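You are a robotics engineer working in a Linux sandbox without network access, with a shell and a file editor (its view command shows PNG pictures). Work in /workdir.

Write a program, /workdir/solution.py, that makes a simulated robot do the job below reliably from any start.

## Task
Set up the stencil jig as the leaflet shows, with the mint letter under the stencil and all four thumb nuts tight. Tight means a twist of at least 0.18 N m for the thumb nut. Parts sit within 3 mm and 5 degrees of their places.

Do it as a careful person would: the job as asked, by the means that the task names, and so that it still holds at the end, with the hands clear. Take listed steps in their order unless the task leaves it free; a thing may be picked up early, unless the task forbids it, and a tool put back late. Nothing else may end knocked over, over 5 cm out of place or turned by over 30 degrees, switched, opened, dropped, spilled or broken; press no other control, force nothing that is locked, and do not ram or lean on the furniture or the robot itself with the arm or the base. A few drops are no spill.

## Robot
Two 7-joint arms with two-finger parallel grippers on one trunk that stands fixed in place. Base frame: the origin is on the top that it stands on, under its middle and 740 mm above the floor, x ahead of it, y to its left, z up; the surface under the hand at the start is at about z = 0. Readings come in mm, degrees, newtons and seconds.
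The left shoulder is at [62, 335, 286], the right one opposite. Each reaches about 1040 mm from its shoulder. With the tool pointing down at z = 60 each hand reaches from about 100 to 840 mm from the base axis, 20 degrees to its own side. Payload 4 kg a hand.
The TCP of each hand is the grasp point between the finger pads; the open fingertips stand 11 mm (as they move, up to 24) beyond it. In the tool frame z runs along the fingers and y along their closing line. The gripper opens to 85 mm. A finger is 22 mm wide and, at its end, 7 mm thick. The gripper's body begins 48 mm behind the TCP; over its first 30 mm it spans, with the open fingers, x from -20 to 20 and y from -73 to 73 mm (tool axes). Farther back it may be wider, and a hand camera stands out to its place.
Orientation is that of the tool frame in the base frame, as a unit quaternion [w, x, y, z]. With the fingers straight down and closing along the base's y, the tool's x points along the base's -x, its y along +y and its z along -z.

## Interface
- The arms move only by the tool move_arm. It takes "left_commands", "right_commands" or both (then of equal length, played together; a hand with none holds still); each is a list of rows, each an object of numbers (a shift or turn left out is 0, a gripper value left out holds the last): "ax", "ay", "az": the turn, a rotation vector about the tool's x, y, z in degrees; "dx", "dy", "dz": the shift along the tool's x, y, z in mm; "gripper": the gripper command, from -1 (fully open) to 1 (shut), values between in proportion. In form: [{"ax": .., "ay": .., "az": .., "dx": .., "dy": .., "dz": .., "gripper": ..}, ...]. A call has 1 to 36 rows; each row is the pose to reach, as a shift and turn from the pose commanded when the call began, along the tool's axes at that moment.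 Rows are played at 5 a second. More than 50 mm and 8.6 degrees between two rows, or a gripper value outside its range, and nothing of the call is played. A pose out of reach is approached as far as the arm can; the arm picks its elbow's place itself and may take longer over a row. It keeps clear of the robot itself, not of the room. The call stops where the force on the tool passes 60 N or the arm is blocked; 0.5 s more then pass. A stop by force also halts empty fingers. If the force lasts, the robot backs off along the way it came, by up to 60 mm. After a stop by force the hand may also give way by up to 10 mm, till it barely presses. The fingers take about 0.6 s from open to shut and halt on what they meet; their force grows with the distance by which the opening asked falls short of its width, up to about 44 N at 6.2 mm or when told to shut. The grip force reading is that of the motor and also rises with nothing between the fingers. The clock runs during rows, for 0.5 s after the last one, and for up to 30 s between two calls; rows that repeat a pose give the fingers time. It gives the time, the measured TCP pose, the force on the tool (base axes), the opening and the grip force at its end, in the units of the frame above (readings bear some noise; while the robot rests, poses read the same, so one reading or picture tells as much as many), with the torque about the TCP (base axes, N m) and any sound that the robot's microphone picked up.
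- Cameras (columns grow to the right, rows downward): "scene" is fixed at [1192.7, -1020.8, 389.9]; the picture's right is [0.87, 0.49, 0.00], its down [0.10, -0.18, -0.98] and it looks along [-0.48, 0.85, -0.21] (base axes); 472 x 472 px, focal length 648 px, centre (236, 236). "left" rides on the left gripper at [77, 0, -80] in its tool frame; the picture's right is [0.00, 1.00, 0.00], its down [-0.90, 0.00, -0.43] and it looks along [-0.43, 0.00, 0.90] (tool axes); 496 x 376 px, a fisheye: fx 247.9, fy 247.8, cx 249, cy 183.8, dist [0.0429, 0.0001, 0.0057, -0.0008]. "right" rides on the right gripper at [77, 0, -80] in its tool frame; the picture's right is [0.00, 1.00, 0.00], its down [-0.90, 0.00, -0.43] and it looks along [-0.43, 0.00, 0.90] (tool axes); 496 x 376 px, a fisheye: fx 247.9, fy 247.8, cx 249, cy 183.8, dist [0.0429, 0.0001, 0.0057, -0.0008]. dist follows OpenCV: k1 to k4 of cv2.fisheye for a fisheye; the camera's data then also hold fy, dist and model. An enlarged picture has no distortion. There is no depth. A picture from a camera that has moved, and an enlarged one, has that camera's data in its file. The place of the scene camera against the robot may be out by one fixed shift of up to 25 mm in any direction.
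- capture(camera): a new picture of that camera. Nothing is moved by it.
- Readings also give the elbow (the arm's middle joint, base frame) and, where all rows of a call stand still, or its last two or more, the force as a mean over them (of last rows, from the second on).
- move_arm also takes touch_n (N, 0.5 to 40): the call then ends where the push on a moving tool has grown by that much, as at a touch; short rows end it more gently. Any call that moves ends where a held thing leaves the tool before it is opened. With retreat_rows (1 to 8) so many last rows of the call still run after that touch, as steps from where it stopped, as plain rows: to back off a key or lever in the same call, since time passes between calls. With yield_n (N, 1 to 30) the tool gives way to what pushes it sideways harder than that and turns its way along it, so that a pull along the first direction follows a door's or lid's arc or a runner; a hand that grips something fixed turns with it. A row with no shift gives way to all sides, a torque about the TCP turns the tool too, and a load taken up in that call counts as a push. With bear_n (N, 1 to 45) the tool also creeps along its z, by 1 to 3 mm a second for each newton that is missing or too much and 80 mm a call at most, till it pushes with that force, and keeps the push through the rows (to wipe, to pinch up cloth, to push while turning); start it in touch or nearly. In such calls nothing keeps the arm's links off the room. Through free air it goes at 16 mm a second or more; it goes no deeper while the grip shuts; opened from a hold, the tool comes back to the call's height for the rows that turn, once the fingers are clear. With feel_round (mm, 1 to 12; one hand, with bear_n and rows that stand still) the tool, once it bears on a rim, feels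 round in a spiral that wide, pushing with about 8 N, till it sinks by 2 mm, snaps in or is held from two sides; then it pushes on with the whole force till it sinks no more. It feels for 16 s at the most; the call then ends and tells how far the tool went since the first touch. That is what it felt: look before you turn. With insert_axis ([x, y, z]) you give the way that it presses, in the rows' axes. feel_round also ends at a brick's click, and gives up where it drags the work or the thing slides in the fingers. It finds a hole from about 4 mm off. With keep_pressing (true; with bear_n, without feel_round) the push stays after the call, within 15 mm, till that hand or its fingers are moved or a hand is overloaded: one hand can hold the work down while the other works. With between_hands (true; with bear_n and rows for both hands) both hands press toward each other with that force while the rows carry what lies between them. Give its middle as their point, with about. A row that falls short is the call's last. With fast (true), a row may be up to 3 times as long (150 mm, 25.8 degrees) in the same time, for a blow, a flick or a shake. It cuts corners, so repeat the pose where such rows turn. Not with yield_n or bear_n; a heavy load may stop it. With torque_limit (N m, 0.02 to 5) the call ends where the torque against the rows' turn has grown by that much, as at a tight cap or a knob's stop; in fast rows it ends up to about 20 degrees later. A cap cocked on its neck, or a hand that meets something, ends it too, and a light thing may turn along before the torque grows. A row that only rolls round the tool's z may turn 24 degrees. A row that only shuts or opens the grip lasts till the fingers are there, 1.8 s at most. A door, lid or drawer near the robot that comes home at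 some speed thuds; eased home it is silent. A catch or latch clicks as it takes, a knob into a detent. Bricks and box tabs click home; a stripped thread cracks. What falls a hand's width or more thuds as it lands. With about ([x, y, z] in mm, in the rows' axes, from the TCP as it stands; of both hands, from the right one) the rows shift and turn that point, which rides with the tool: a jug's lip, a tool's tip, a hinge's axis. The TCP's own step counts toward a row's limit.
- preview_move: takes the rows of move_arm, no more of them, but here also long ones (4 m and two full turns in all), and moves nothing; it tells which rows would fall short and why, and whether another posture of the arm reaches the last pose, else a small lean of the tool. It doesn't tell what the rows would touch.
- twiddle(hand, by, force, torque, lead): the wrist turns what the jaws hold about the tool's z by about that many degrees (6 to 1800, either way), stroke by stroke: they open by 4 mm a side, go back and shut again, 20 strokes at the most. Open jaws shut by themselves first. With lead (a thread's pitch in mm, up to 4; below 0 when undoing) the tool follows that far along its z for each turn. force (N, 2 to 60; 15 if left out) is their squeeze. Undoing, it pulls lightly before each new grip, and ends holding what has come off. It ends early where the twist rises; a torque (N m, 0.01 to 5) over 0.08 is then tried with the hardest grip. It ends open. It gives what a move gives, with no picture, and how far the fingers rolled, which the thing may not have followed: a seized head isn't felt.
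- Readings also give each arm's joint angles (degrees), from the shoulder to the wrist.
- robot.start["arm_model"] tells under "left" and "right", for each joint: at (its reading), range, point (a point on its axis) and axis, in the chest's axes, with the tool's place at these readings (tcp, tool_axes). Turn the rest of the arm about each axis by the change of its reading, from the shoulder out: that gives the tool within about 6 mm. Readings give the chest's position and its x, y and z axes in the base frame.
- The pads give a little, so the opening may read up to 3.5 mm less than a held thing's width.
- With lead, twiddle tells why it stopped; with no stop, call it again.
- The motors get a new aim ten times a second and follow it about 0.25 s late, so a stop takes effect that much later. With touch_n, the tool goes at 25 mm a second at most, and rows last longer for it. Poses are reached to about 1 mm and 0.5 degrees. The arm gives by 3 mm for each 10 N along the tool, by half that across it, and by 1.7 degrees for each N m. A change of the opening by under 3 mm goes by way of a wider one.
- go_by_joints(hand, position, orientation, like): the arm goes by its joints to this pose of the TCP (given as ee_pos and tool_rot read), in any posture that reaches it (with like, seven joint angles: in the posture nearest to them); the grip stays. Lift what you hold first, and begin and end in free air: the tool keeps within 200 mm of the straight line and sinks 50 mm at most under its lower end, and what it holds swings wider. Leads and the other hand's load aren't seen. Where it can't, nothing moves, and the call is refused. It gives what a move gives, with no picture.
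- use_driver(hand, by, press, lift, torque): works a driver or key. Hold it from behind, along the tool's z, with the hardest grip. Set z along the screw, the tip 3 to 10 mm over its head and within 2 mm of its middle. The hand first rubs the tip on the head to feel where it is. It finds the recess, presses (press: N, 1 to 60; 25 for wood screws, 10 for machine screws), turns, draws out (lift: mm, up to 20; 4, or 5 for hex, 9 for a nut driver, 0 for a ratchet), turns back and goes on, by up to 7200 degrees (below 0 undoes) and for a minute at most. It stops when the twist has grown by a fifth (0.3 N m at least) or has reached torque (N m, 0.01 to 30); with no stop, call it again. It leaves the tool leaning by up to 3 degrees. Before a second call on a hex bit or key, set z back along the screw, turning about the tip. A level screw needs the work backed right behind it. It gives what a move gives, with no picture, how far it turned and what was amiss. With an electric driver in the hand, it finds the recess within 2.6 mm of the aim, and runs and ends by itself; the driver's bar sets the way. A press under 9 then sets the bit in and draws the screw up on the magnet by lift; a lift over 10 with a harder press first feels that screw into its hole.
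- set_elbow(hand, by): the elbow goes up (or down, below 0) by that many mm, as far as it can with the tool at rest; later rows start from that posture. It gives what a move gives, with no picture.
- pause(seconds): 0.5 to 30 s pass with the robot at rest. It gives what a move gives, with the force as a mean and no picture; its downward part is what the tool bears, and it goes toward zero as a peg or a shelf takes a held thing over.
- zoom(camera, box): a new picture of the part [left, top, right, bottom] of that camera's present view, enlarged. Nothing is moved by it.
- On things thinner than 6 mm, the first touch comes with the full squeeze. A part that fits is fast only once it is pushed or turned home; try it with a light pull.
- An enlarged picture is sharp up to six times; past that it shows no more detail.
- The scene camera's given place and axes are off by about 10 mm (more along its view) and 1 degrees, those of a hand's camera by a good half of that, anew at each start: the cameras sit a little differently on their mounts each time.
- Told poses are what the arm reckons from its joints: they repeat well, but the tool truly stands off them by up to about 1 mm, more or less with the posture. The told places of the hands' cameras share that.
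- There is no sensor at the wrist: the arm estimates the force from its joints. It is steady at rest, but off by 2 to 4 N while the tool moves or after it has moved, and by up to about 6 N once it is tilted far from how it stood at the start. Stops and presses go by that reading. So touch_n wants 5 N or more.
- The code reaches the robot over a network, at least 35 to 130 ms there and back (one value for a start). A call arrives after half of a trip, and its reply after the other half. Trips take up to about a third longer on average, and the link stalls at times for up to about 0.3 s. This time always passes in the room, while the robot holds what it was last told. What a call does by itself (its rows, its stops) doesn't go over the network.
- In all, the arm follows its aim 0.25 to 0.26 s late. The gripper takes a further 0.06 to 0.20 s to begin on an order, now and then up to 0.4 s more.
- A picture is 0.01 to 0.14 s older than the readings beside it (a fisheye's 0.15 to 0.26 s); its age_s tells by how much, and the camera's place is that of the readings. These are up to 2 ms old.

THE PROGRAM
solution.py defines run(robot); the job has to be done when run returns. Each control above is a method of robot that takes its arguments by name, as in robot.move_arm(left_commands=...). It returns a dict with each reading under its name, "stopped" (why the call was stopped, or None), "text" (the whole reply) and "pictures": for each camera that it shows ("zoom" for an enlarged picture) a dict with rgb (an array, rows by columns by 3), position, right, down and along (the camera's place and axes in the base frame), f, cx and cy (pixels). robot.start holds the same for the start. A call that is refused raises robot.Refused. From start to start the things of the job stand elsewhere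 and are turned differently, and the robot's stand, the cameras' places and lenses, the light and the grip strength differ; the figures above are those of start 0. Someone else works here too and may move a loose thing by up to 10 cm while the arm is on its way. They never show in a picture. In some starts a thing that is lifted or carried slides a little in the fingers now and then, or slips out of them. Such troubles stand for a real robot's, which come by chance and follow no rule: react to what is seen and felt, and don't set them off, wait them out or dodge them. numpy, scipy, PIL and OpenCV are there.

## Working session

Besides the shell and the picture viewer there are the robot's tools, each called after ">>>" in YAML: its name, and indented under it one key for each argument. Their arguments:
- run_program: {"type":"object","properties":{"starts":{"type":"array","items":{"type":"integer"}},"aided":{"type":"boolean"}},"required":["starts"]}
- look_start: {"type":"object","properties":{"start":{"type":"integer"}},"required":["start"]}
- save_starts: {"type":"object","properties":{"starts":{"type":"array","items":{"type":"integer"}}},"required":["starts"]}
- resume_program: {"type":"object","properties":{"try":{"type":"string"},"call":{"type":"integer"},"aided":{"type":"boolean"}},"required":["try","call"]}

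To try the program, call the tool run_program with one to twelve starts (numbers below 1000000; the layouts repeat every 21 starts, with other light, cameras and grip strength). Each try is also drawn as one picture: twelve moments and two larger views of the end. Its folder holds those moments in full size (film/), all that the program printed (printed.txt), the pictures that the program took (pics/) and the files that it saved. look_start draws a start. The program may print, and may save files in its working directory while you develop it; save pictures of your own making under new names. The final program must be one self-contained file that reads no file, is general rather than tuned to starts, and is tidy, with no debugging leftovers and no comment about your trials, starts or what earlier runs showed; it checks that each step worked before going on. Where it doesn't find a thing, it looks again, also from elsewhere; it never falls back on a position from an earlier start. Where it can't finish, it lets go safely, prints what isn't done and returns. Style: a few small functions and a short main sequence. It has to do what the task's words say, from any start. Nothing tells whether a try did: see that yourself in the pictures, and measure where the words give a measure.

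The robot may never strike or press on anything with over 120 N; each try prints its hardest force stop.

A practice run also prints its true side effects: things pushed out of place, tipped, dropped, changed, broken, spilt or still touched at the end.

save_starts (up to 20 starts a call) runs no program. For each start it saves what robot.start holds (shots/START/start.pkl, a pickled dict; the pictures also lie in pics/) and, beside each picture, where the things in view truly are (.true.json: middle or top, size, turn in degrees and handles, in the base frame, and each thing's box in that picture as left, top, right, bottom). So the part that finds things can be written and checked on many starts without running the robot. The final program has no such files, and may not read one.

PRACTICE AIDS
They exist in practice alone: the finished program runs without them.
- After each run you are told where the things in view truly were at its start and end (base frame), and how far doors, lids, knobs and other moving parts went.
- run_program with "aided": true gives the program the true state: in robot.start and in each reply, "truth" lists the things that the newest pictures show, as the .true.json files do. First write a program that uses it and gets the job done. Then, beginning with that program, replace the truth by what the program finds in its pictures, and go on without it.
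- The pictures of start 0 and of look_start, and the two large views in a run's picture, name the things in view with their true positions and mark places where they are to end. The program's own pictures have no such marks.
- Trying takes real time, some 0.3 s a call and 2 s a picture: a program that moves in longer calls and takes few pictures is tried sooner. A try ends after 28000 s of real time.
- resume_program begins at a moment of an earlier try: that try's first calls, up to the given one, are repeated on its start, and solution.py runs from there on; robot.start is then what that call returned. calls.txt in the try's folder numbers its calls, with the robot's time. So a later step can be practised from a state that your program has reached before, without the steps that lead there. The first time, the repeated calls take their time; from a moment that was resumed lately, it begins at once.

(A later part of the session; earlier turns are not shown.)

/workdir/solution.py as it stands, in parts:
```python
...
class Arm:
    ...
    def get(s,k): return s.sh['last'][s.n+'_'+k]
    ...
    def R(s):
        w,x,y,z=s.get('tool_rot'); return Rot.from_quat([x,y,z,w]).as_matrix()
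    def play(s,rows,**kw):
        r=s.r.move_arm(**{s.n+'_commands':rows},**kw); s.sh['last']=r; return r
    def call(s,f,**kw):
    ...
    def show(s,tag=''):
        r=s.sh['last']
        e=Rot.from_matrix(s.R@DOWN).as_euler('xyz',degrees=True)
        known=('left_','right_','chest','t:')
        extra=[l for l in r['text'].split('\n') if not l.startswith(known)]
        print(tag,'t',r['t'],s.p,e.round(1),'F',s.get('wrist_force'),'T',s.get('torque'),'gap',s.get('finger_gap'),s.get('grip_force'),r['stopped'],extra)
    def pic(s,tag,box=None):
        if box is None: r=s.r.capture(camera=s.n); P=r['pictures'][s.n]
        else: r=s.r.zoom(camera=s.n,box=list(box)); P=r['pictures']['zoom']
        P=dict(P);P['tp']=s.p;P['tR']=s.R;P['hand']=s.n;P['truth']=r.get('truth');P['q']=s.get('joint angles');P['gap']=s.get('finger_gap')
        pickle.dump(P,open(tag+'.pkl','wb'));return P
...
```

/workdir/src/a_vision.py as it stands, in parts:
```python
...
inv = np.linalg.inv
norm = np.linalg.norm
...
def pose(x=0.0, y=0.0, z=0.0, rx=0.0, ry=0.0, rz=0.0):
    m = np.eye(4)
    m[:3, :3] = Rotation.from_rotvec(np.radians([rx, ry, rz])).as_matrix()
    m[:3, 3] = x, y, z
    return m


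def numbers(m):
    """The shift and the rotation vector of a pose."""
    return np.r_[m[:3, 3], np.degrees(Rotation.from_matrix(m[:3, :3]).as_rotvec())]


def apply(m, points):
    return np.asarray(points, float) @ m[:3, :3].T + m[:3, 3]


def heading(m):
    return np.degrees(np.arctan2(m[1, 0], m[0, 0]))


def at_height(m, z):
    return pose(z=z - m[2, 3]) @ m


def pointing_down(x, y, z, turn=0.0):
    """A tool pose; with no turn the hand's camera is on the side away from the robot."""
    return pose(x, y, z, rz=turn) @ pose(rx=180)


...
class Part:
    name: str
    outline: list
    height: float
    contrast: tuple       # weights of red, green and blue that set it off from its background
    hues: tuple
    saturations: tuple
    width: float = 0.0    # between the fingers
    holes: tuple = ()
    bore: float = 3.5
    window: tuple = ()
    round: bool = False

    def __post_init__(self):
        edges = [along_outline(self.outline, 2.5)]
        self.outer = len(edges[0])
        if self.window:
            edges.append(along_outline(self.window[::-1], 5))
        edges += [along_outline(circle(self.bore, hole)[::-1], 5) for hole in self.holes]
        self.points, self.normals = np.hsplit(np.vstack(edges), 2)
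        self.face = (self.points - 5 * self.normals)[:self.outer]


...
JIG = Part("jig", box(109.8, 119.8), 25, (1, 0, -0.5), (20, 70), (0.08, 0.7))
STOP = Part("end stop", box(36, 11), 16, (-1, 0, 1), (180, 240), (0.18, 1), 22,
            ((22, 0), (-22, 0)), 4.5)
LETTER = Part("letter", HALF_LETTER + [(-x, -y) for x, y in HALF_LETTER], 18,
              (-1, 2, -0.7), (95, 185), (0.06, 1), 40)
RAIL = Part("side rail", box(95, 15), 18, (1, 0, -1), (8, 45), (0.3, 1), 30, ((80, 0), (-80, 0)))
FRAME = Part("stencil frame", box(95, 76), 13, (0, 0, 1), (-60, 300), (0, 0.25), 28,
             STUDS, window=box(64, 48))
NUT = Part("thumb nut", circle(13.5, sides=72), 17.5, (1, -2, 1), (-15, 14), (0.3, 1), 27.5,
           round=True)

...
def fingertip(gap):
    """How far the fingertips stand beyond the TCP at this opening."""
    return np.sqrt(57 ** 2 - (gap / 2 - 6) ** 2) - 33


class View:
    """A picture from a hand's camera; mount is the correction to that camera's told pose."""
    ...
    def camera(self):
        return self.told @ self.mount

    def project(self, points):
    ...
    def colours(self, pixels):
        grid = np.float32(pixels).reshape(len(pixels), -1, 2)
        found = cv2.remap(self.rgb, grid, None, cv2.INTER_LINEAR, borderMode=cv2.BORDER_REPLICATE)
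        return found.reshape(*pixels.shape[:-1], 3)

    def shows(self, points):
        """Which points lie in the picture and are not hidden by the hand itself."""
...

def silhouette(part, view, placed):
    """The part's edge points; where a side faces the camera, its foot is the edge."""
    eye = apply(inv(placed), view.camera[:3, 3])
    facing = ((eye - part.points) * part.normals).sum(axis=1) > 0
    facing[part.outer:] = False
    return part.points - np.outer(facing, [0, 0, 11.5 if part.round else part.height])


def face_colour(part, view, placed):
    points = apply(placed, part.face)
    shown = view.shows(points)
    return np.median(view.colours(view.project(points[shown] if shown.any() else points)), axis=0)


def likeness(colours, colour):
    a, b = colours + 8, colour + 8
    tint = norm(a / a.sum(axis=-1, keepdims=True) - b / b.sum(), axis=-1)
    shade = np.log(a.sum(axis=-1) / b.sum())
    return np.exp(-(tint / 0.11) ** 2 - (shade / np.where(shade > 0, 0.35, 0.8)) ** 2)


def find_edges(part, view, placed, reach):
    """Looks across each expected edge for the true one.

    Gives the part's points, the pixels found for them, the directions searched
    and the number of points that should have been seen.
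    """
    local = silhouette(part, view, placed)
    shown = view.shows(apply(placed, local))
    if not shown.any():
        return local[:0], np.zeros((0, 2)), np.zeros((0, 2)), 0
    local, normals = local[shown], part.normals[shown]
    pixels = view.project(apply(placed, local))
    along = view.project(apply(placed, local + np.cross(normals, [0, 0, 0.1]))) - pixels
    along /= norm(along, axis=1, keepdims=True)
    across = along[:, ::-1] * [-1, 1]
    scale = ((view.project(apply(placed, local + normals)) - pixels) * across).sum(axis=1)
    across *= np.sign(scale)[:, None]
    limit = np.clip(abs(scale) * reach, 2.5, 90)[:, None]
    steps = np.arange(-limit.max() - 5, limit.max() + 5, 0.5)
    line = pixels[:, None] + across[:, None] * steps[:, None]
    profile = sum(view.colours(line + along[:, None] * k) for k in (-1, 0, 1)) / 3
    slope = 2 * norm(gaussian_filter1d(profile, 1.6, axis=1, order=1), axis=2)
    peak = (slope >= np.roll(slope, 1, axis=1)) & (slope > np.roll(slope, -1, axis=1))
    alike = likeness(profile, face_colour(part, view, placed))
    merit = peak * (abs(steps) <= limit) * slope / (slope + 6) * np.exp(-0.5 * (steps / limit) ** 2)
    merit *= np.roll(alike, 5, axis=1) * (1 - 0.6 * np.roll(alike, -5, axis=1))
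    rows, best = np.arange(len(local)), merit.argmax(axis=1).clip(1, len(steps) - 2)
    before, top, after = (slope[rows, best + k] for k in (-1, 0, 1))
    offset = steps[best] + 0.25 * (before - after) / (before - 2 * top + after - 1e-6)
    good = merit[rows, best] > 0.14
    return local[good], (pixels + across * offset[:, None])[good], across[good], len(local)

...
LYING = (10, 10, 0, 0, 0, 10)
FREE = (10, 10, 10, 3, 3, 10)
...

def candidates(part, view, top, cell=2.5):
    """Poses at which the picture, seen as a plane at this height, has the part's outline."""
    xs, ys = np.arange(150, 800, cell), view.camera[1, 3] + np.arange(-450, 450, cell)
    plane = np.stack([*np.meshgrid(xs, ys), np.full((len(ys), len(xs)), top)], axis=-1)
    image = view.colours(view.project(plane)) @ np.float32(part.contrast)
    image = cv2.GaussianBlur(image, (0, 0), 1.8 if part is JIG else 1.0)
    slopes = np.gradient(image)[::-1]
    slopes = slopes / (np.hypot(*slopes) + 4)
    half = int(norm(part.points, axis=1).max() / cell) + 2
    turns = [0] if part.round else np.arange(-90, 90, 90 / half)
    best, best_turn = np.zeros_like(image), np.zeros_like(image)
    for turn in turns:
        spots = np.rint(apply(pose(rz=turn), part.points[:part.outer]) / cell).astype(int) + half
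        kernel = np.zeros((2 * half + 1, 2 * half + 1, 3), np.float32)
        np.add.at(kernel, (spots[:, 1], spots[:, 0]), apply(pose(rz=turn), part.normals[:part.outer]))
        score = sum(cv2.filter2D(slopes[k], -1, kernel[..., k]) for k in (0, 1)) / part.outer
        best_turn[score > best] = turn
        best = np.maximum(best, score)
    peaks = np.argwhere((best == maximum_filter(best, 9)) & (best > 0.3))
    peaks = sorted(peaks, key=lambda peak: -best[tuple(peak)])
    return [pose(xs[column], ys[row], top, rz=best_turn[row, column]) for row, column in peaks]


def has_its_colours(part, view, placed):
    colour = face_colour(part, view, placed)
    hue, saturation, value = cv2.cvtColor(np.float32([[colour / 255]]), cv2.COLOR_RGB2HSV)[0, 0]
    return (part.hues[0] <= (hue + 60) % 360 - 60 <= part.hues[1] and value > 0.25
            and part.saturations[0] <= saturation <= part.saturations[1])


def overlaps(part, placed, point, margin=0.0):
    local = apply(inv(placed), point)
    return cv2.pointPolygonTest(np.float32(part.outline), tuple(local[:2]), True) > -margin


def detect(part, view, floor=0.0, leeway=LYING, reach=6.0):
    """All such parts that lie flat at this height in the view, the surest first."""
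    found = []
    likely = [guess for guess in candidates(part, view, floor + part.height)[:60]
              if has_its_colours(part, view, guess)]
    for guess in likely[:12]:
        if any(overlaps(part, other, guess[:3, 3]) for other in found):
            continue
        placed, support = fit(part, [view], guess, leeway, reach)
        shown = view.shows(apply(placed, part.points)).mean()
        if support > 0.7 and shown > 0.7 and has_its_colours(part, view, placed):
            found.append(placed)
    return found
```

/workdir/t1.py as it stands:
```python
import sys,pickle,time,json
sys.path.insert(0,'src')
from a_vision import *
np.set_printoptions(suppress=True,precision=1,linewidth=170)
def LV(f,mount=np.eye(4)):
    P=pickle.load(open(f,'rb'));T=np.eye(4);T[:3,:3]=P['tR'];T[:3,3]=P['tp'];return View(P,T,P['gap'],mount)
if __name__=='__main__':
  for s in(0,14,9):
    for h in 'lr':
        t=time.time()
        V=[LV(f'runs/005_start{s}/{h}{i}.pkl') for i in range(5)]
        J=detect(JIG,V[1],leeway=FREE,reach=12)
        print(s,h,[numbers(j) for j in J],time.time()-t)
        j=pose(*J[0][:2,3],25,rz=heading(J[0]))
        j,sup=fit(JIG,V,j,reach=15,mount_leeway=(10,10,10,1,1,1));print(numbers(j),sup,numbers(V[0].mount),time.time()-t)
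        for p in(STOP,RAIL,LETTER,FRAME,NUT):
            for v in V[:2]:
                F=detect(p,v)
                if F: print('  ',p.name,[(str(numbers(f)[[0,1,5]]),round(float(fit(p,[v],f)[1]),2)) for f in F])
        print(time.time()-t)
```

```bash
cd /workdir; sed -i 's/score = sum(cv2.filter2D/score = -sum(cv2.filter2D/' src/a_vision.py; export OMP_NUM_THREADS=1 OPENBLAS_NUM_THREADS=1; python t1.py
```

```text
0 l [array([453.4,  68.9,  22.7,   0.2,   0.8,   0.2])] 2.285876512527466
[460.2  70.5  25.    0.    0.   -0.1] 0.9690346083788707 [-2.7  1.2 -4.8  0.9  0.1  0.4] 2.499065399169922
   end stop [('[575.4 439.  -85. ]', 1.0), ('[260.1 351.3 -61.3]', 0.96)]
   end stop [('[575.8 438.  -85.2]', 1.0)]
   side rail [('[459.9 253.9   6.7]', 0.82), ('[441.3 327.4  -3. ]', 0.93), ('[360.8  38.  -90.5]', 0.74)]
   side rail [('[440.7 318.1  -2.8]', 0.79)]
   letter [('[ 485.4 -314.6   20. ]', 0.82)]
   stencil frame [('[ 422.2 -157.5    1.6]', 0.92)]
   thumb nut [('[614.  223.    0.3]', 0.78), ('[589.3 283.1   0. ]', 0.99)]
   thumb nut [('[663.5 -56.2   6.1]', 0.89), ('[ 604.5 -104.     2.3]', 0.89), ('[613.6 221.4  -0.1]', 0.72)]
12.680318593978882
0 r [array([460.4,  73. ,  19.1,   0.1,  -0.3,   0.3])] 1.5536470413208008
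[460.   69.9  25.    0.    0.    0.1] 1.0 [ 0.8  1.8 -5.3 -0.2  0.3  0.4] 1.6702778339385986
   end stop [('[574.8 436.6 -85.2]', 1.0)]
   side rail [('[459.5 252.2   6.7]', 0.75), ('[361.1  97.4 -90.3]', 0.68)]
   letter [('[ 485.9 -316.1   19.7]', 0.74)]
   letter [('[ 486.1 -316.2   19.9]', 0.86)]
   stencil frame [('[ 422.7 -159.3    1.6]', 0.97)]
   stencil frame [('[ 422.7 -158.7    1.7]', 0.9)]
   thumb nut [('[664.1 -56.5  -0.6]', 0.96), ('[ 605.  -104.6    4.6]', 0.99), ('[612.4 222.2  -1.4]', 0.9), ('[589.4 283.6  -5.6]', 0.88)]
10.13502025604248
14 l [array([454.1, -32.3,  24.5,  -0.4,   0.3,  -0.1])] 1.75260591506958
[459.8 -29.7  25.    0.    0.   -0. ] 0.9943714821763602 [-0.3 -3.2 -3.3  0.3 -0.4 -0.2] 1.9794795513153076
   end stop [('[378.9 333.9 -84. ]', 1.0), ('[429.6 349.7 -87.3]', 1.0)]
   end stop [('[378.5 332.8 -84.3]', 0.83), ('[429.  348.4 -87.2]', 0.79)]
   side rail [('[412.6 227.1  -7.4]', 0.87)]
   side rail [('[412.4 226.   -7.5]', 0.89), ('[463.5 148.1   9.4]', 0.98), ('[360.6  -1.5 -89.9]', 0.72)]
   letter [('[ 465.9 -406.6    0. ]', 0.86)]
   stencil frame [('[ 444.  -248.8   -0.6]', 0.89)]
   thumb nut [('[560.9 227.9   7.1]', 1.0)]
   thumb nut [('[ 621.1 -126.8    0.9]', 1.0), ('[619.9  76.8   0.6]', 1.0), ('[ 600.3 -280.2    3.9]', 0.99), ('[560.6 229.   -1.9]', 0.97)]
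9.319081544876099
14 r [array([459.3, -34. ,  19.9,  -0.2,  -0.8,  -0. ])] 1.8013725280761719
[461.2 -30.8  25.    0.    0.   -0. ] 0.9981981981981982 [ 0.2 -2.  -5.8 -0.4 -0.4 -0.2] 2.016122341156006
   end stop [('[380.  331.4 -84.2]', 0.76), ('[430.5 347.3 -87.1]', 0.88)]
   side rail [('[465.1 146.7   9.4]', 1.0), ('[414.  224.6  -7.5]', 0.91)]
   letter [('[ 467.6 -409.7   -0.1]', 0.98)]
   letter [('[ 467.4 -407.1   -0.1]', 0.86)]
   stencil frame [('[ 445.7 -251.5   -0.7]', 0.99)]
   stencil frame [('[ 445.7 -249.9   -0.8]', 0.89)]
   thumb nut [('[ 602.6 -282.3   -0.5]', 1.0), ('[ 622.1 -127.5    0. ]', 0.81), ('[620.5  73.3  -0. ]', 0.89)]
   thumb nut [('[ 622.6 -128.1   -0.5]', 1.0), ('[621.5  75.1  -0.5]', 1.0), ('[562.3 227.5  -1.4]', 0.88), ('[ 602.2 -285.4    8.7]', 0.97)]
11.340492486953735
9 l [array([462.4,  71.5,  28. ,   0.1,  -0.3,   0.3])] 1.4726550579071045
[459.9  69.2  25.    0.    0.   -0. ] 0.9768683274021353 [ 0.9 -1.2  3.2 -0.3  0.1  0.3] 1.6052939891815186
   end stop [('[460.7 410.6 -66.6]', 0.74), ('[264.  372.4  57.7]', 0.94)]
   end stop [('[460.9 409.8 -66.5]', 1.0)]
   side rail [('[341.5 303.7  -1.1]', 0.89), ('[471.4 239.9   3.6]', 0.97)]
   side rail [('[471.5 239.4   3.5]', 0.84)]
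   letter [('[ 434.4 -299.2   -8.3]', 0.91)]
   stencil frame [('[ 444.9 -151.8    0.6]', 0.89)]
   thumb nut [('[625.4 280.9   3.2]', 0.94), ('[659.4 171.6   0.2]', 0.94)]
   thumb nut [('[660.9 171.9  -0.8]', 1.0), ('[ 619.1 -101.8    7. ]', 0.94), ('[ 587.7 -172.1   -0.2]', 0.71), ('[624.3 281.8   0.8]', 0.96)]
10.912100791931152
9 r [array([463.2,  74.4,  29.4,   0.4,   0.1,  -0.6])] 1.9901793003082275
[460.5  70.7  25.    0.    0.    0.1] 0.9980732177263969 [-0.  -0.3  4.3 -0.1  0.6 -0.4] 2.1475651264190674
   side rail [('[471.8 241.    3.6]', 0.96)]
   letter [('[ 435.6 -298.6   -8.3]', 0.86)]
   letter [('[ 435.5 -297.5   -8.2]', 0.9)]
   stencil frame [('[ 445.9 -152.2    0.6]', 0.99)]
   stencil frame [('[ 445.9 -150.1    0.6]', 0.89)]
   thumb nut [('[ 588.3 -172.6   -2.3]', 0.89), ('[ 619.1 -102.5   -3.5]', 0.94)]
   thumb nut [('[661.2 173.6   0.5]', 1.0), ('[ 620.5 -102.5    6.8]', 0.97), ('[ 588.6 -170.4    0. ]', 0.71), ('[624.5 283.4  -0.1]', 0.86)]
10.648815393447876
```

```bash
cd /workdir; python - <<'E'
s=open('src/a_vision.py').read()
a=s.index('def silhouette');b=s.index('def face_colour')
s=s[:a]+'''def feet(part, view, placed):
    """The part's edge points, moved down to the foot of each side that faces the camera."""
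    eye = apply(inv(placed), view.camera[:3, 3])
    facing = ((eye - part.points) * part.normals).sum(axis=1) > 0
    facing[part.outer:] = False
    return part.points - np.outer(facing, [0, 0, part.height - part.collar])


'''+s[b:]
a=s.index('    local = silhouette');b=s.index('    peak = (slope >=')
s=s[:a]+'''    shown = view.shows(apply(placed, part.points))
    local, normals = part.points[shown], part.normals[shown]
    if not shown.any():
        return local, local[:, :2], local[:, :2], 0
    pixels = view.project(apply(placed, local))
    along = view.project(apply(placed, local + np.cross(normals, [0, 0, 0.1]))) - pixels
    along /= norm(along, axis=1, keepdims=True)
    across = along[:, ::-1] * [-1, 1]
    scale = ((view.project(apply(placed, local + normals)) - pixels) * across).sum(axis=1)
    across *= np.sign(scale)[:, None]
    limit = np.clip(abs(scale) * reach, 2.5, 90)[:, None]
    steps = np.arange(-limit.max() - 5, limit.max() + 5, 0.5)
    lines = [start[:, None] + across[:, None] * steps[:, None]
             for start in (pixels, view.project(apply(placed, feet(part, view, placed)[shown])))]
    profiles = np.array([sum(view.colours(line + along[:, None] * k) for k in (-1, 0, 1)) / 3
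                         for line in lines])
    slopes = 2 * norm(gaussian_filter1d(profiles, 1.6, axis=2, order=1), axis=3)
    slope = np.sqrt(slopes + 1).mean(axis=0) ** 2 - 1
'''+s[b:]
s=s.replace('likeness(profile,','likeness(profiles[0],')
s=s.replace("    round: bool = False\n","    collar: float = 0.0   # height of a narrower piece under it\n")
s=s.replace("round=True","collar=6").replace("if part.round else np.arange","if part is NUT else np.arange")
s=s.replace("def candidates(part, view, top, cell=2.5):","def candidates(part, view, top):")
s=s.replace("    xs, ys = np.arange(150","    radius = norm(part.points, axis=1).max()\n    cell = max(radius / 32, 2.0)\n    xs, ys = np.arange(150")
s=s.replace("1.8 if part is JIG else 1.0","1.0").replace("int(norm(part.points, axis=1).max() / cell)","int(radius / cell)")
s=s.replace('''def overlaps(''','''def has_its_holes(part, view, placed):
    if not part.holes:
        return True
    centres = apply(placed, [(*hole, 0) for hole in part.holes])
    inside = view.colours(view.project(centres))[view.shows(centres)]
    return (inside.sum(axis=1) < 0.8 * face_colour(part, view, placed).sum()).all()


def overlaps(''')
s=s.replace("shown > 0.7 and has_its_colours(part, view, placed):","shown > 0.7 and has_its_holes(part, view, placed):")
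open('src/a_vision.py','w').write(s)
E
export OMP_NUM_THREADS=1 OPENBLAS_NUM_THREADS=1; python t1.py | tr -d "'" | tr -s ' ' | head -44
```

```text
0 l [array([453.7, 69. , 22.9, 0.2, 0.9, 0.2])] 0.7141315937042236
[460.2 70.6 25. 0. 0. -0.1] 0.9981785063752276 [-2.8 1.2 -4.8 0.9 0.1 0.4] 0.8326170444488525
 end stop [([575.3 438.9 -85. ], 1.0), ([260.5 351.5 -61.3], 1.0)]
 end stop [([575.6 437.8 -85. ], 1.0), ([260.4 350.8 -60.8], 1.0)]
 side rail [([459.6 253.8 6.7], 1.0), ([441. 327.3 -3. ], 1.0)]
 side rail [([459.8 253.2 6.6], 1.0), ([440.9 326.8 -2.9], 1.0)]
 letter [([ 485.4 -314. 19.8], 1.0)]
 thumb nut [([614.5 222.3 -0.1], 0.94), ([589.7 281.4 0.8], 0.9), ([662.1 -54.3 -0.1], 1.0)]
 thumb nut [([ 604.3 -101.2 0.6], 1.0), ([662.7 -54.3 -1.1], 0.92), ([615. 222.8 -2.6], 0.9), ([588.3 281.5 0.4], 0.96)]
8.53009295463562
0 r [array([460.7, 73. , 19.2, 0.1, -0.3, 0.4]), array([193.9, 27.9, 37.6, 3.8, -1.4, -84.8])] 0.9017963409423828
[460. 69.9 25. 0. 0. 0.1] 1.0 [ 1.1 1.7 -5.3 -0.2 0.2 0.3] 1.1249263286590576
 end stop [([574.8 437. -85. ], 1.0)]
 side rail [([459.4 252.4 6.7], 1.0), ([440.7 326. -3. ], 1.0)]
 letter [([ 485.9 -315.9 19.8], 0.99)]
 letter [([ 486.1 -315.3 19.9], 0.99)]
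 stencil frame [([ 422.7 -159.2 1.7], 1.0)]
 stencil frame [([ 423. -158.2 1.6], 1.0)]
 thumb nut [([661.9 -56. -0. ], 1.0), ([ 603.8 -103. -0.6], 1.0)]
 thumb nut [([662.9 -54.6 0.4], 1.0), ([ 604.8 -101.7 0.1], 1.0), ([612.8 221.4 0. ], 1.0), ([588.5 280.6 -2. ], 0.97)]
10.85435938835144
14 l [array([454.3, -32.3, 24.6, -0.4, 0.5, -0.1]), array([182. , 19.6, 27.8, -1. , -1.5, 87.3])] 0.455890417098999
[459.8 -29.7 25. 0. 0. -0. ] 0.9962264150943396 [-0.9 -3.2 -3.3 0.3 -0.3 -0.2] 0.5892422199249268
 end stop [([429.7 349.5 -87.3], 1.0), ([379. 333.6 -83.9], 1.0)]
 end stop [([378.9 331.6 -84.2], 1.0), ([429.5 347.4 -87.3], 1.0)]
 side rail [([412.7 226.9 -7.4], 1.0), ([463.5 149.1 9.5], 1.0)]
 side rail [([412.5 225.2 -7.5], 1.0), ([463.5 147.6 9.4], 1.0)]
 letter [([ 465.9 -407.4 -0.1], 1.0)]
 stencil frame [([ 444.1 -249.4 -0.6], 1.0)]
 thumb nut [([561.3 229.8 1.1], 1.0), ([619.1 76.9 3.1], 1.0)]
 thumb nut [([ 621. -126.2 0.8], 1.0), ([619.4 75.6 -0.8], 1.0), ([ 600.5 -280.6 3.9], 1.0), ([560.8 228. -0.1], 1.0)]
9.188530445098877
14 r [array([459.7, -34. , 20.2, -0.2, -0.7, -0. ]), array([171.7, 23.3, 2.5, 0.1, -0.3, 87.3])] 0.46970129013061523
[461.2 -30.8 25. 0. 0. 0. ] 0.9981981981981982 [ 0.3 -2.1 -5.8 -0.5 -0.5 -0.2] 0.6083822250366211
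 end stop [([379.9 331.5 -84.1], 1.0), ([430.8 347.4 -87.1], 1.0)]
 side rail [([414. 224.4 -7.5], 1.0), ([465. 146.6 9.4], 1.0)]
 letter [([ 467.7 -409.6 -0.1], 1.0)]
 letter [([ 467.6 -406.6 -0.2], 1.0)]
 stencil frame [([ 445.8 -251.7 -0.7], 0.99)]
 stencil frame [([ 445.9 -249.9 -0.8], 1.0)]
 thumb nut [([ 602.4 -283.1 -2. ], 1.0), ([ 622. -127.9 -0. ], 1.0)]
 thumb nut [([ 622.2 -127.3 1.5], 1.0), ([621. 74.1 -1.3], 1.0), ([ 601.9 -281.3 2.2], 1.0), ([562.4 227.1 -0. ], 1.0)]
7.133311748504639
9 l [array([462.5, 71.5, 28.1, 0. , -0.3, 0.3])] 0.455094575881958
```

```bash
cd /workdir; python - <<'E'
s=open('src/a_vision.py').read()
s=s.replace("    if not part.holes:\n        return True","    if part.window or not part.holes:\n        return True")
s=s.replace('''def overlaps(''','''def on_paper(part, view, placed):
    """Whether it is a drawing on the leaflet: all round it is pale, as the table never is."""
    ring = apply(placed, (part.points + 7 * part.normals)[:part.outer])
    paleness = view.colours(view.project(ring)).min(axis=1)
    return np.median(paleness) > 0.8 * face_colour(part, view, placed).max()


def overlaps(''')
s=s.replace("if has_its_colours(part, view, guess)]","if has_its_colours(part, view, guess) and (floor or not on_paper(part, view, guess))]")
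s=s.replace("support > 0.7 and shown","support > 0.8 and shown")
open('src/a_vision.py','w').write(s)
E
cat > src/b_arm.py <<'E'


# ---------------------------------------------------------------- an arm

class Arm:
    """One arm with its hand and camera, moved by poses in the base frame."""

    def __init__(self, robot, name, readings):
        self.robot, self.name, self.readings = robot, name, readings
        self.side = 1 if name == "left" else -1
        self.mount = np.eye(4)

    def read(self, what):
        return np.array(self.readings[f"{self.name}_{what}"], float)

    @property
    def tool(self):
        m = pose(*self.read("ee_pos"))
        m[:3, :3] = Rotation.from_quat(np.roll(self.read("tool_rot"), -1)).as_matrix()
        return m

    @property
    def gap(self):
        return float(self.read("finger_gap"))

    def call(self, control, **arguments):
        reply = getattr(self.robot, control)(**arguments)
        self.readings.update(reply)
        return reply

    def play(self, rows, **options):
        return self.call("move_arm", **{f"{self.name}_commands": rows}, **options)

    def move(self, *goals, step=40.0, settle=0, gap=None, **options):
        """Goes through the goals on straight lines; gives the reason if it was stopped."""
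        poses = [self.tool]
        for goal in goals:
            start = poses[-1]
            change = numbers(inv(start) @ goal)
            count = int(max(norm(change[:3]) / step, norm(change[3:]) / 8)) + 1
            poses += [start @ pose(*change * (k + 1) / count) for k in range(count)]
        poses = poses[1:] + poses[-1:] * settle
        for first in range(0, len(poses), 36):
            changes = [numbers(inv(self.tool) @ goal).tolist() for goal in poses[first:first + 36]]
            rows = [dict(zip(("dx", "dy", "dz", "ax", "ay", "az"), change)) for change in changes]
            if gap is not None:
                rows[0]["gripper"] = 1 - 2 * float(gap) / 85
            stopped = self.play(rows, **options)["stopped"]
            if stopped:
                return stopped
        return None

    def set_gap(self, gap):
        self.play([{"gripper": 1 - 2 * float(gap) / 85}])

    def look(self):
        picture = self.robot.capture(camera=self.name)["pictures"][self.name]
        return View(picture, self.tool, self.gap, self.mount)

    def look_closer(self, view, points, margin=10):
        """An enlarged view of these points, which the given view shows."""
        pixels = view.project(points)
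        size = view.rgb.shape[1::-1]
        low = np.clip(pixels.min(axis=0) - margin, 0, np.subtract(size, 40))
        high = np.clip(pixels.max(axis=0) + margin, low + 40, size)
        reply = self.robot.zoom(camera=self.name, box=[int(value) for value in (*low, *high)])
        return View(reply["pictures"]["zoom"], self.tool, self.gap, self.mount)
E
cat > src/dbg.py <<'E'


import pickle, time as _time, sys as _sys
np.set_printoptions(suppress=True, precision=2, linewidth=200)
_log = open('log.txt', 'w')
_N = {'calls': 0, 'pics': 0}
def log(*a): print(*a, file=_log); _log.flush()
def sv(v): return '[' + ' '.join(f'{x:.2f}'.rstrip('0').rstrip('.') for x in v) + ']'
def sp(m): return sv(numbers(m))
def st(m):
    e = Rotation.from_matrix((m @ pose(rx=180))[:3, :3]).as_euler('zyx', degrees=True)[::-1]
    return sv(np.r_[m[:3, 3], e].round(1))
def _who():
    f = _sys._getframe(2); n = []
    while f and len(n) < 2:
        if f.f_code.co_name not in ('play', 'move', 'call', '_call', '<listcomp>', '_fit', '_detect'): n.append(f.f_code.co_name)
        f = f.f_back
    return '<'.join(n)
_call0 = Arm.call
def _call(self, control, **a):
    r = _call0(self, control, **a); _N['calls'] += 1
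    extra = [l for l in r['text'].split('\n') if not l.startswith(('left_', 'right_', 'chest', 't:', 'left joints allow', 'right joints allow'))]
    opts = {k: v for k, v in a.items() if not k.endswith('commands') and k != 'hand'}
    log(f"#{_N['calls']} t{r.get('t')} {self.name[0]} {_who()}", st(self.tool), 'F', sv(self.read('wrist_force')), 'T', sv(self.read('torque')), 'gap', self.gap, opts or '', extra or '')
    return r
Arm.call = _call
_init0 = View.__init__
def _init(self, picture, tool, gap, mount):
    _init0(self, picture, tool, gap, mount); _N['calls'] += 1; self.n = _N['calls']
    pickle.dump((picture, tool, gap, mount), open(f'v{self.n:03d}.pk', 'wb'))
View.__init__ = _init
_fit0 = fit
_fits = open('fits.pk', 'wb')
def _fit(part, views, guess, *a, **k):
    p, s = _fit0(part, views, guess, *a, **k)
    if _sys._getframe(1).f_code.co_name not in ('detect', '<listcomp>', '<genexpr>'):
        log('    fit', part.name, _who(), [v.n for v in views], sp(p), 'd', sp(inv(guess) @ p), round(float(s), 2))
        pickle.dump((part.name, [v.n for v in views], guess, p, a, k), _fits); _fits.flush()
    return p, s
fit = _fit
_detect0 = detect
def _detect(part, view, *a, **k):
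    F = _detect0(part, view, *a, **k); log('    detect', part.name, view.n, a[:1], [sp(f) for f in F]); return F
detect = _detect
E
cat > src/x1.py <<'E'

def ready(arm):
    arm.move(at_height(arm.tool, 380))
    arm.call('go_by_joints', hand=arm.name, position=[420, arm.side * 380, 380], orientation=[0, 1, 0, 0], like=[0, 10, 0, 80, 0, 90, 0])
def park(arm):
    arm.move(at_height(arm.tool, max(arm.tool[2,3],150)), pointing_down(450, arm.side*430, 260))
def calibrate(arm):
    arm.move(pointing_down(500, arm.side * 60, 290), settle=1)
    V = [arm.look()]
    j = detect(JIG, V[0], 0, FREE, 12)[0]
    j = pose(*j[:2, 3], 25, rz=heading(j))
    j, s = fit(JIG, V, j, reach=15, mount_leeway=(10, 10, 10, 1, 1, 1))
    for x, y, z, t in ((0, -90*arm.side, 220, 0), (0, 0, 160, -85), (0, 0, 140, 0), (0, 0, 160, 85)):
        arm.move(j @ pointing_down(x, y, z - 25, t), settle=1); V.append(arm.look())
    j, s = fit(JIG, V, j, reach=15, mount_leeway=(10, 10, 10, 1, 1, 1))
    j, s = fit(JIG, V, j, reach=3, mount_leeway=(10, 10, 10, 1, 1, 1))
    arm.mount = V[0].mount; arm.jig = j; log('mount', sp(arm.mount))
    for v in V: fit(JIG,[v],j,FREE,2)
def grasp(part, placed, gx=0, gy=0):
    return placed @ pointing_down(gx, gy, 3 - part.height + fingertip(part.width))
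def pick(arm, part, placed, gx=0, gy=0):
    g = grasp(part, placed, gx, gy)
    arm.move(at_height(arm.tool, max(120,arm.tool[2,3])), at_height(g, 120), settle=1, gap=part.width + 16)
    placed, s = fit(part, [arm.look()], placed)
    g = grasp(part, placed, gx, gy)
    arm.move(pose(z=25) @ g, settle=1)
    placed, s = fit(part, [arm.look()], placed, reach=3)
    g = grasp(part, placed, gx, gy)
    arm.move(g, touch_n=8)
    arm.set_gap(0)
    held = inv(arm.tool) @ placed
    held = see(arm, part, held)
    arm.move(at_height(arm.tool, 110), step=20)
    return held
def see(arm, part, held):
    v = arm.look(); p = arm.tool @ held
    z = arm.look_closer(v, apply(p, part.points))
    lw = (5, 2, 2, 2, 3, 2) if part is not NUT else (5,2,.3,0,0,0)
    fit(part, [v], p, lw, 4)
    p, s = fit(part, [v, z], p, lw, 4)
    log('  held', sp(pose(rx=180) @ inv(arm.tool) @ p))
    if abs(p[1,3]-arm.jig[1,3])<100: fit(JIG,[v],arm.jig,reach=2)
    return inv(arm.tool) @ p
def place(arm, part, held, spot, lift):
    goal = arm.jig @ spot
    t = goal @ inv(held)
    arm.move(at_height(t, 110), pose(z=lift + 5) @ t, settle=1, step=30)
    held = see(arm, part, held)
    t = goal @ inv(held); log('  want', st(t))
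    for i in range(3): arm.move(pose(z=lift + 2) @ t)
    arm.move(pose(z=-2) @ t, touch_n=10, step=3)
    held = see(arm, part, held)
    if part is NUT:
        for i in range(3):
            r=arm.call('twiddle', hand=arm.name, by=1800, force=15, torque=0.25, lead=1.0)
            v=arm.look(); arm.look_closer(v, apply(goal, part.points),20)
    arm.set_gap(part.width + 9)
    arm.move(at_height(arm.tool, 130), settle=1)
    v = arm.look()
    p, s = fit(part, [v], goal, FREE if part is not NUT else LYING, 3); log('  RESULT', sp(inv(goal) @ p))
def run(robot):
    readings = dict(robot.start)
    L, R = Arm(robot, 'left', readings), Arm(robot, 'right', readings)
    T = robot.start['truth']
    def true(name, h, off): return [pose(*t['centre'][:2], h, rz=t['yaw'] + off) for t in T if name in t['name']]
    ready(L); ready(R)
    calibrate(R); park(R); calibrate(L)
    L.move(L.jig @ pointing_down(0, 0, 35), gap=28); L.move(L.jig @ pointing_down(0, 0, 15), touch_n=6, step=1); L.call('pause',seconds=.5)
    for p, x in zip(true('stop', 16, 0), (72, -72)):
        place(L, STOP, pick(L, STOP, p), pose(x, 0, 16, rz=90), 14)
    park(L)
    place(R, LETTER, pick(R, LETTER, true('letter', 18, -90)[0]), pose(0, 0, 18), 16); park(R)
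    for p, y in zip(true('rail', 18, -90), (-61, 61)):
        place(L, RAIL, pick(L, RAIL, p, -10), pose(0, y, 18), 40)
    park(L)
    place(R, FRAME, pick(R, FRAME, true('frame', 13, -90)[0], 0, -62), pose(0, 0, 31), 22)
    n = min(true('nut', 17.5, 0), key=lambda m: m[1, 3]); n = pose(*n[:3, 3])
    place(R, NUT, pick(R, NUT, n), pose(80, -61, 31 + 17.5), 9)
    park(R)
E
cat src/a_vision.py src/b_arm.py src/dbg.py src/x1.py > solution.py
```

```text
(no output)
```

>>> run_program:
  starts: [1]
  aided: true

```text
start 1: the program ran to its end; ended at 236 s after 188 calls; force stops 0; side effects: st nut1 on the floor; picture: runs/006_start1/film.png
truly, at the start (base frame, mm): stencil jig middle [460.0, 70.0, 33.0], turned 90.0 degrees; side rail middle [422.0, 244.0, 9.0], turned 82.0 degrees; end stop middle [528.0, 450.0, 8.0], turned 105.0 degrees; side rail middle [452.0, 330.0, 9.0], turned 85.0 degrees; end stop middle [295.0, 381.0, 8.0], turned 73.0 degrees; small serif letter middle [438.0, -351.0, 9.0], turned 96.0 degrees; stencil frame middle [473.0, -157.0, 7.0], turned 89.0 degrees; thumb nut middle [621.0, -18.0, 10.0], turned 76.0 degrees; thumb nut middle [605.0, -106.0, 10.0], turned 113.0 degrees; thumb nut middle [654.0, 212.0, 10.0], turned 94.0 degrees; thumb nut middle [613.0, 143.0, 10.0], turned 74.0 degrees; leaflet middle [182.0, -16.0, 133.0], turned 95.0 degrees
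truly, at the end (base frame, mm): stencil jig middle [460.0, 70.0, 33.0], turned 90.0 degrees; side rail middle [461.0, 9.0, 35.0], turned 90.0 degrees; end stop middle [531.0, 71.0, 34.0], turned 90.0 degrees; side rail middle [461.0, 131.0, 35.0], turned 90.0 degrees; end stop middle [388.0, 71.0, 34.0], turned 90.0 degrees; small serif letter middle [458.0, 70.0, 43.0], turned 90.0 degrees; stencil frame middle [461.0, 70.0, 60.0], turned 90.0 degrees; thumb nut middle [624.0, -21.0, 10.0], turned 72.0 degrees; thumb nut middle [1234.0, 604.0, -726.0], turned 41.0 degrees; thumb nut middle [654.0, 212.0, 10.0], turned 94.0 degrees; thumb nut middle [613.0, 143.0, 10.0], turned 74.0 degrees
```

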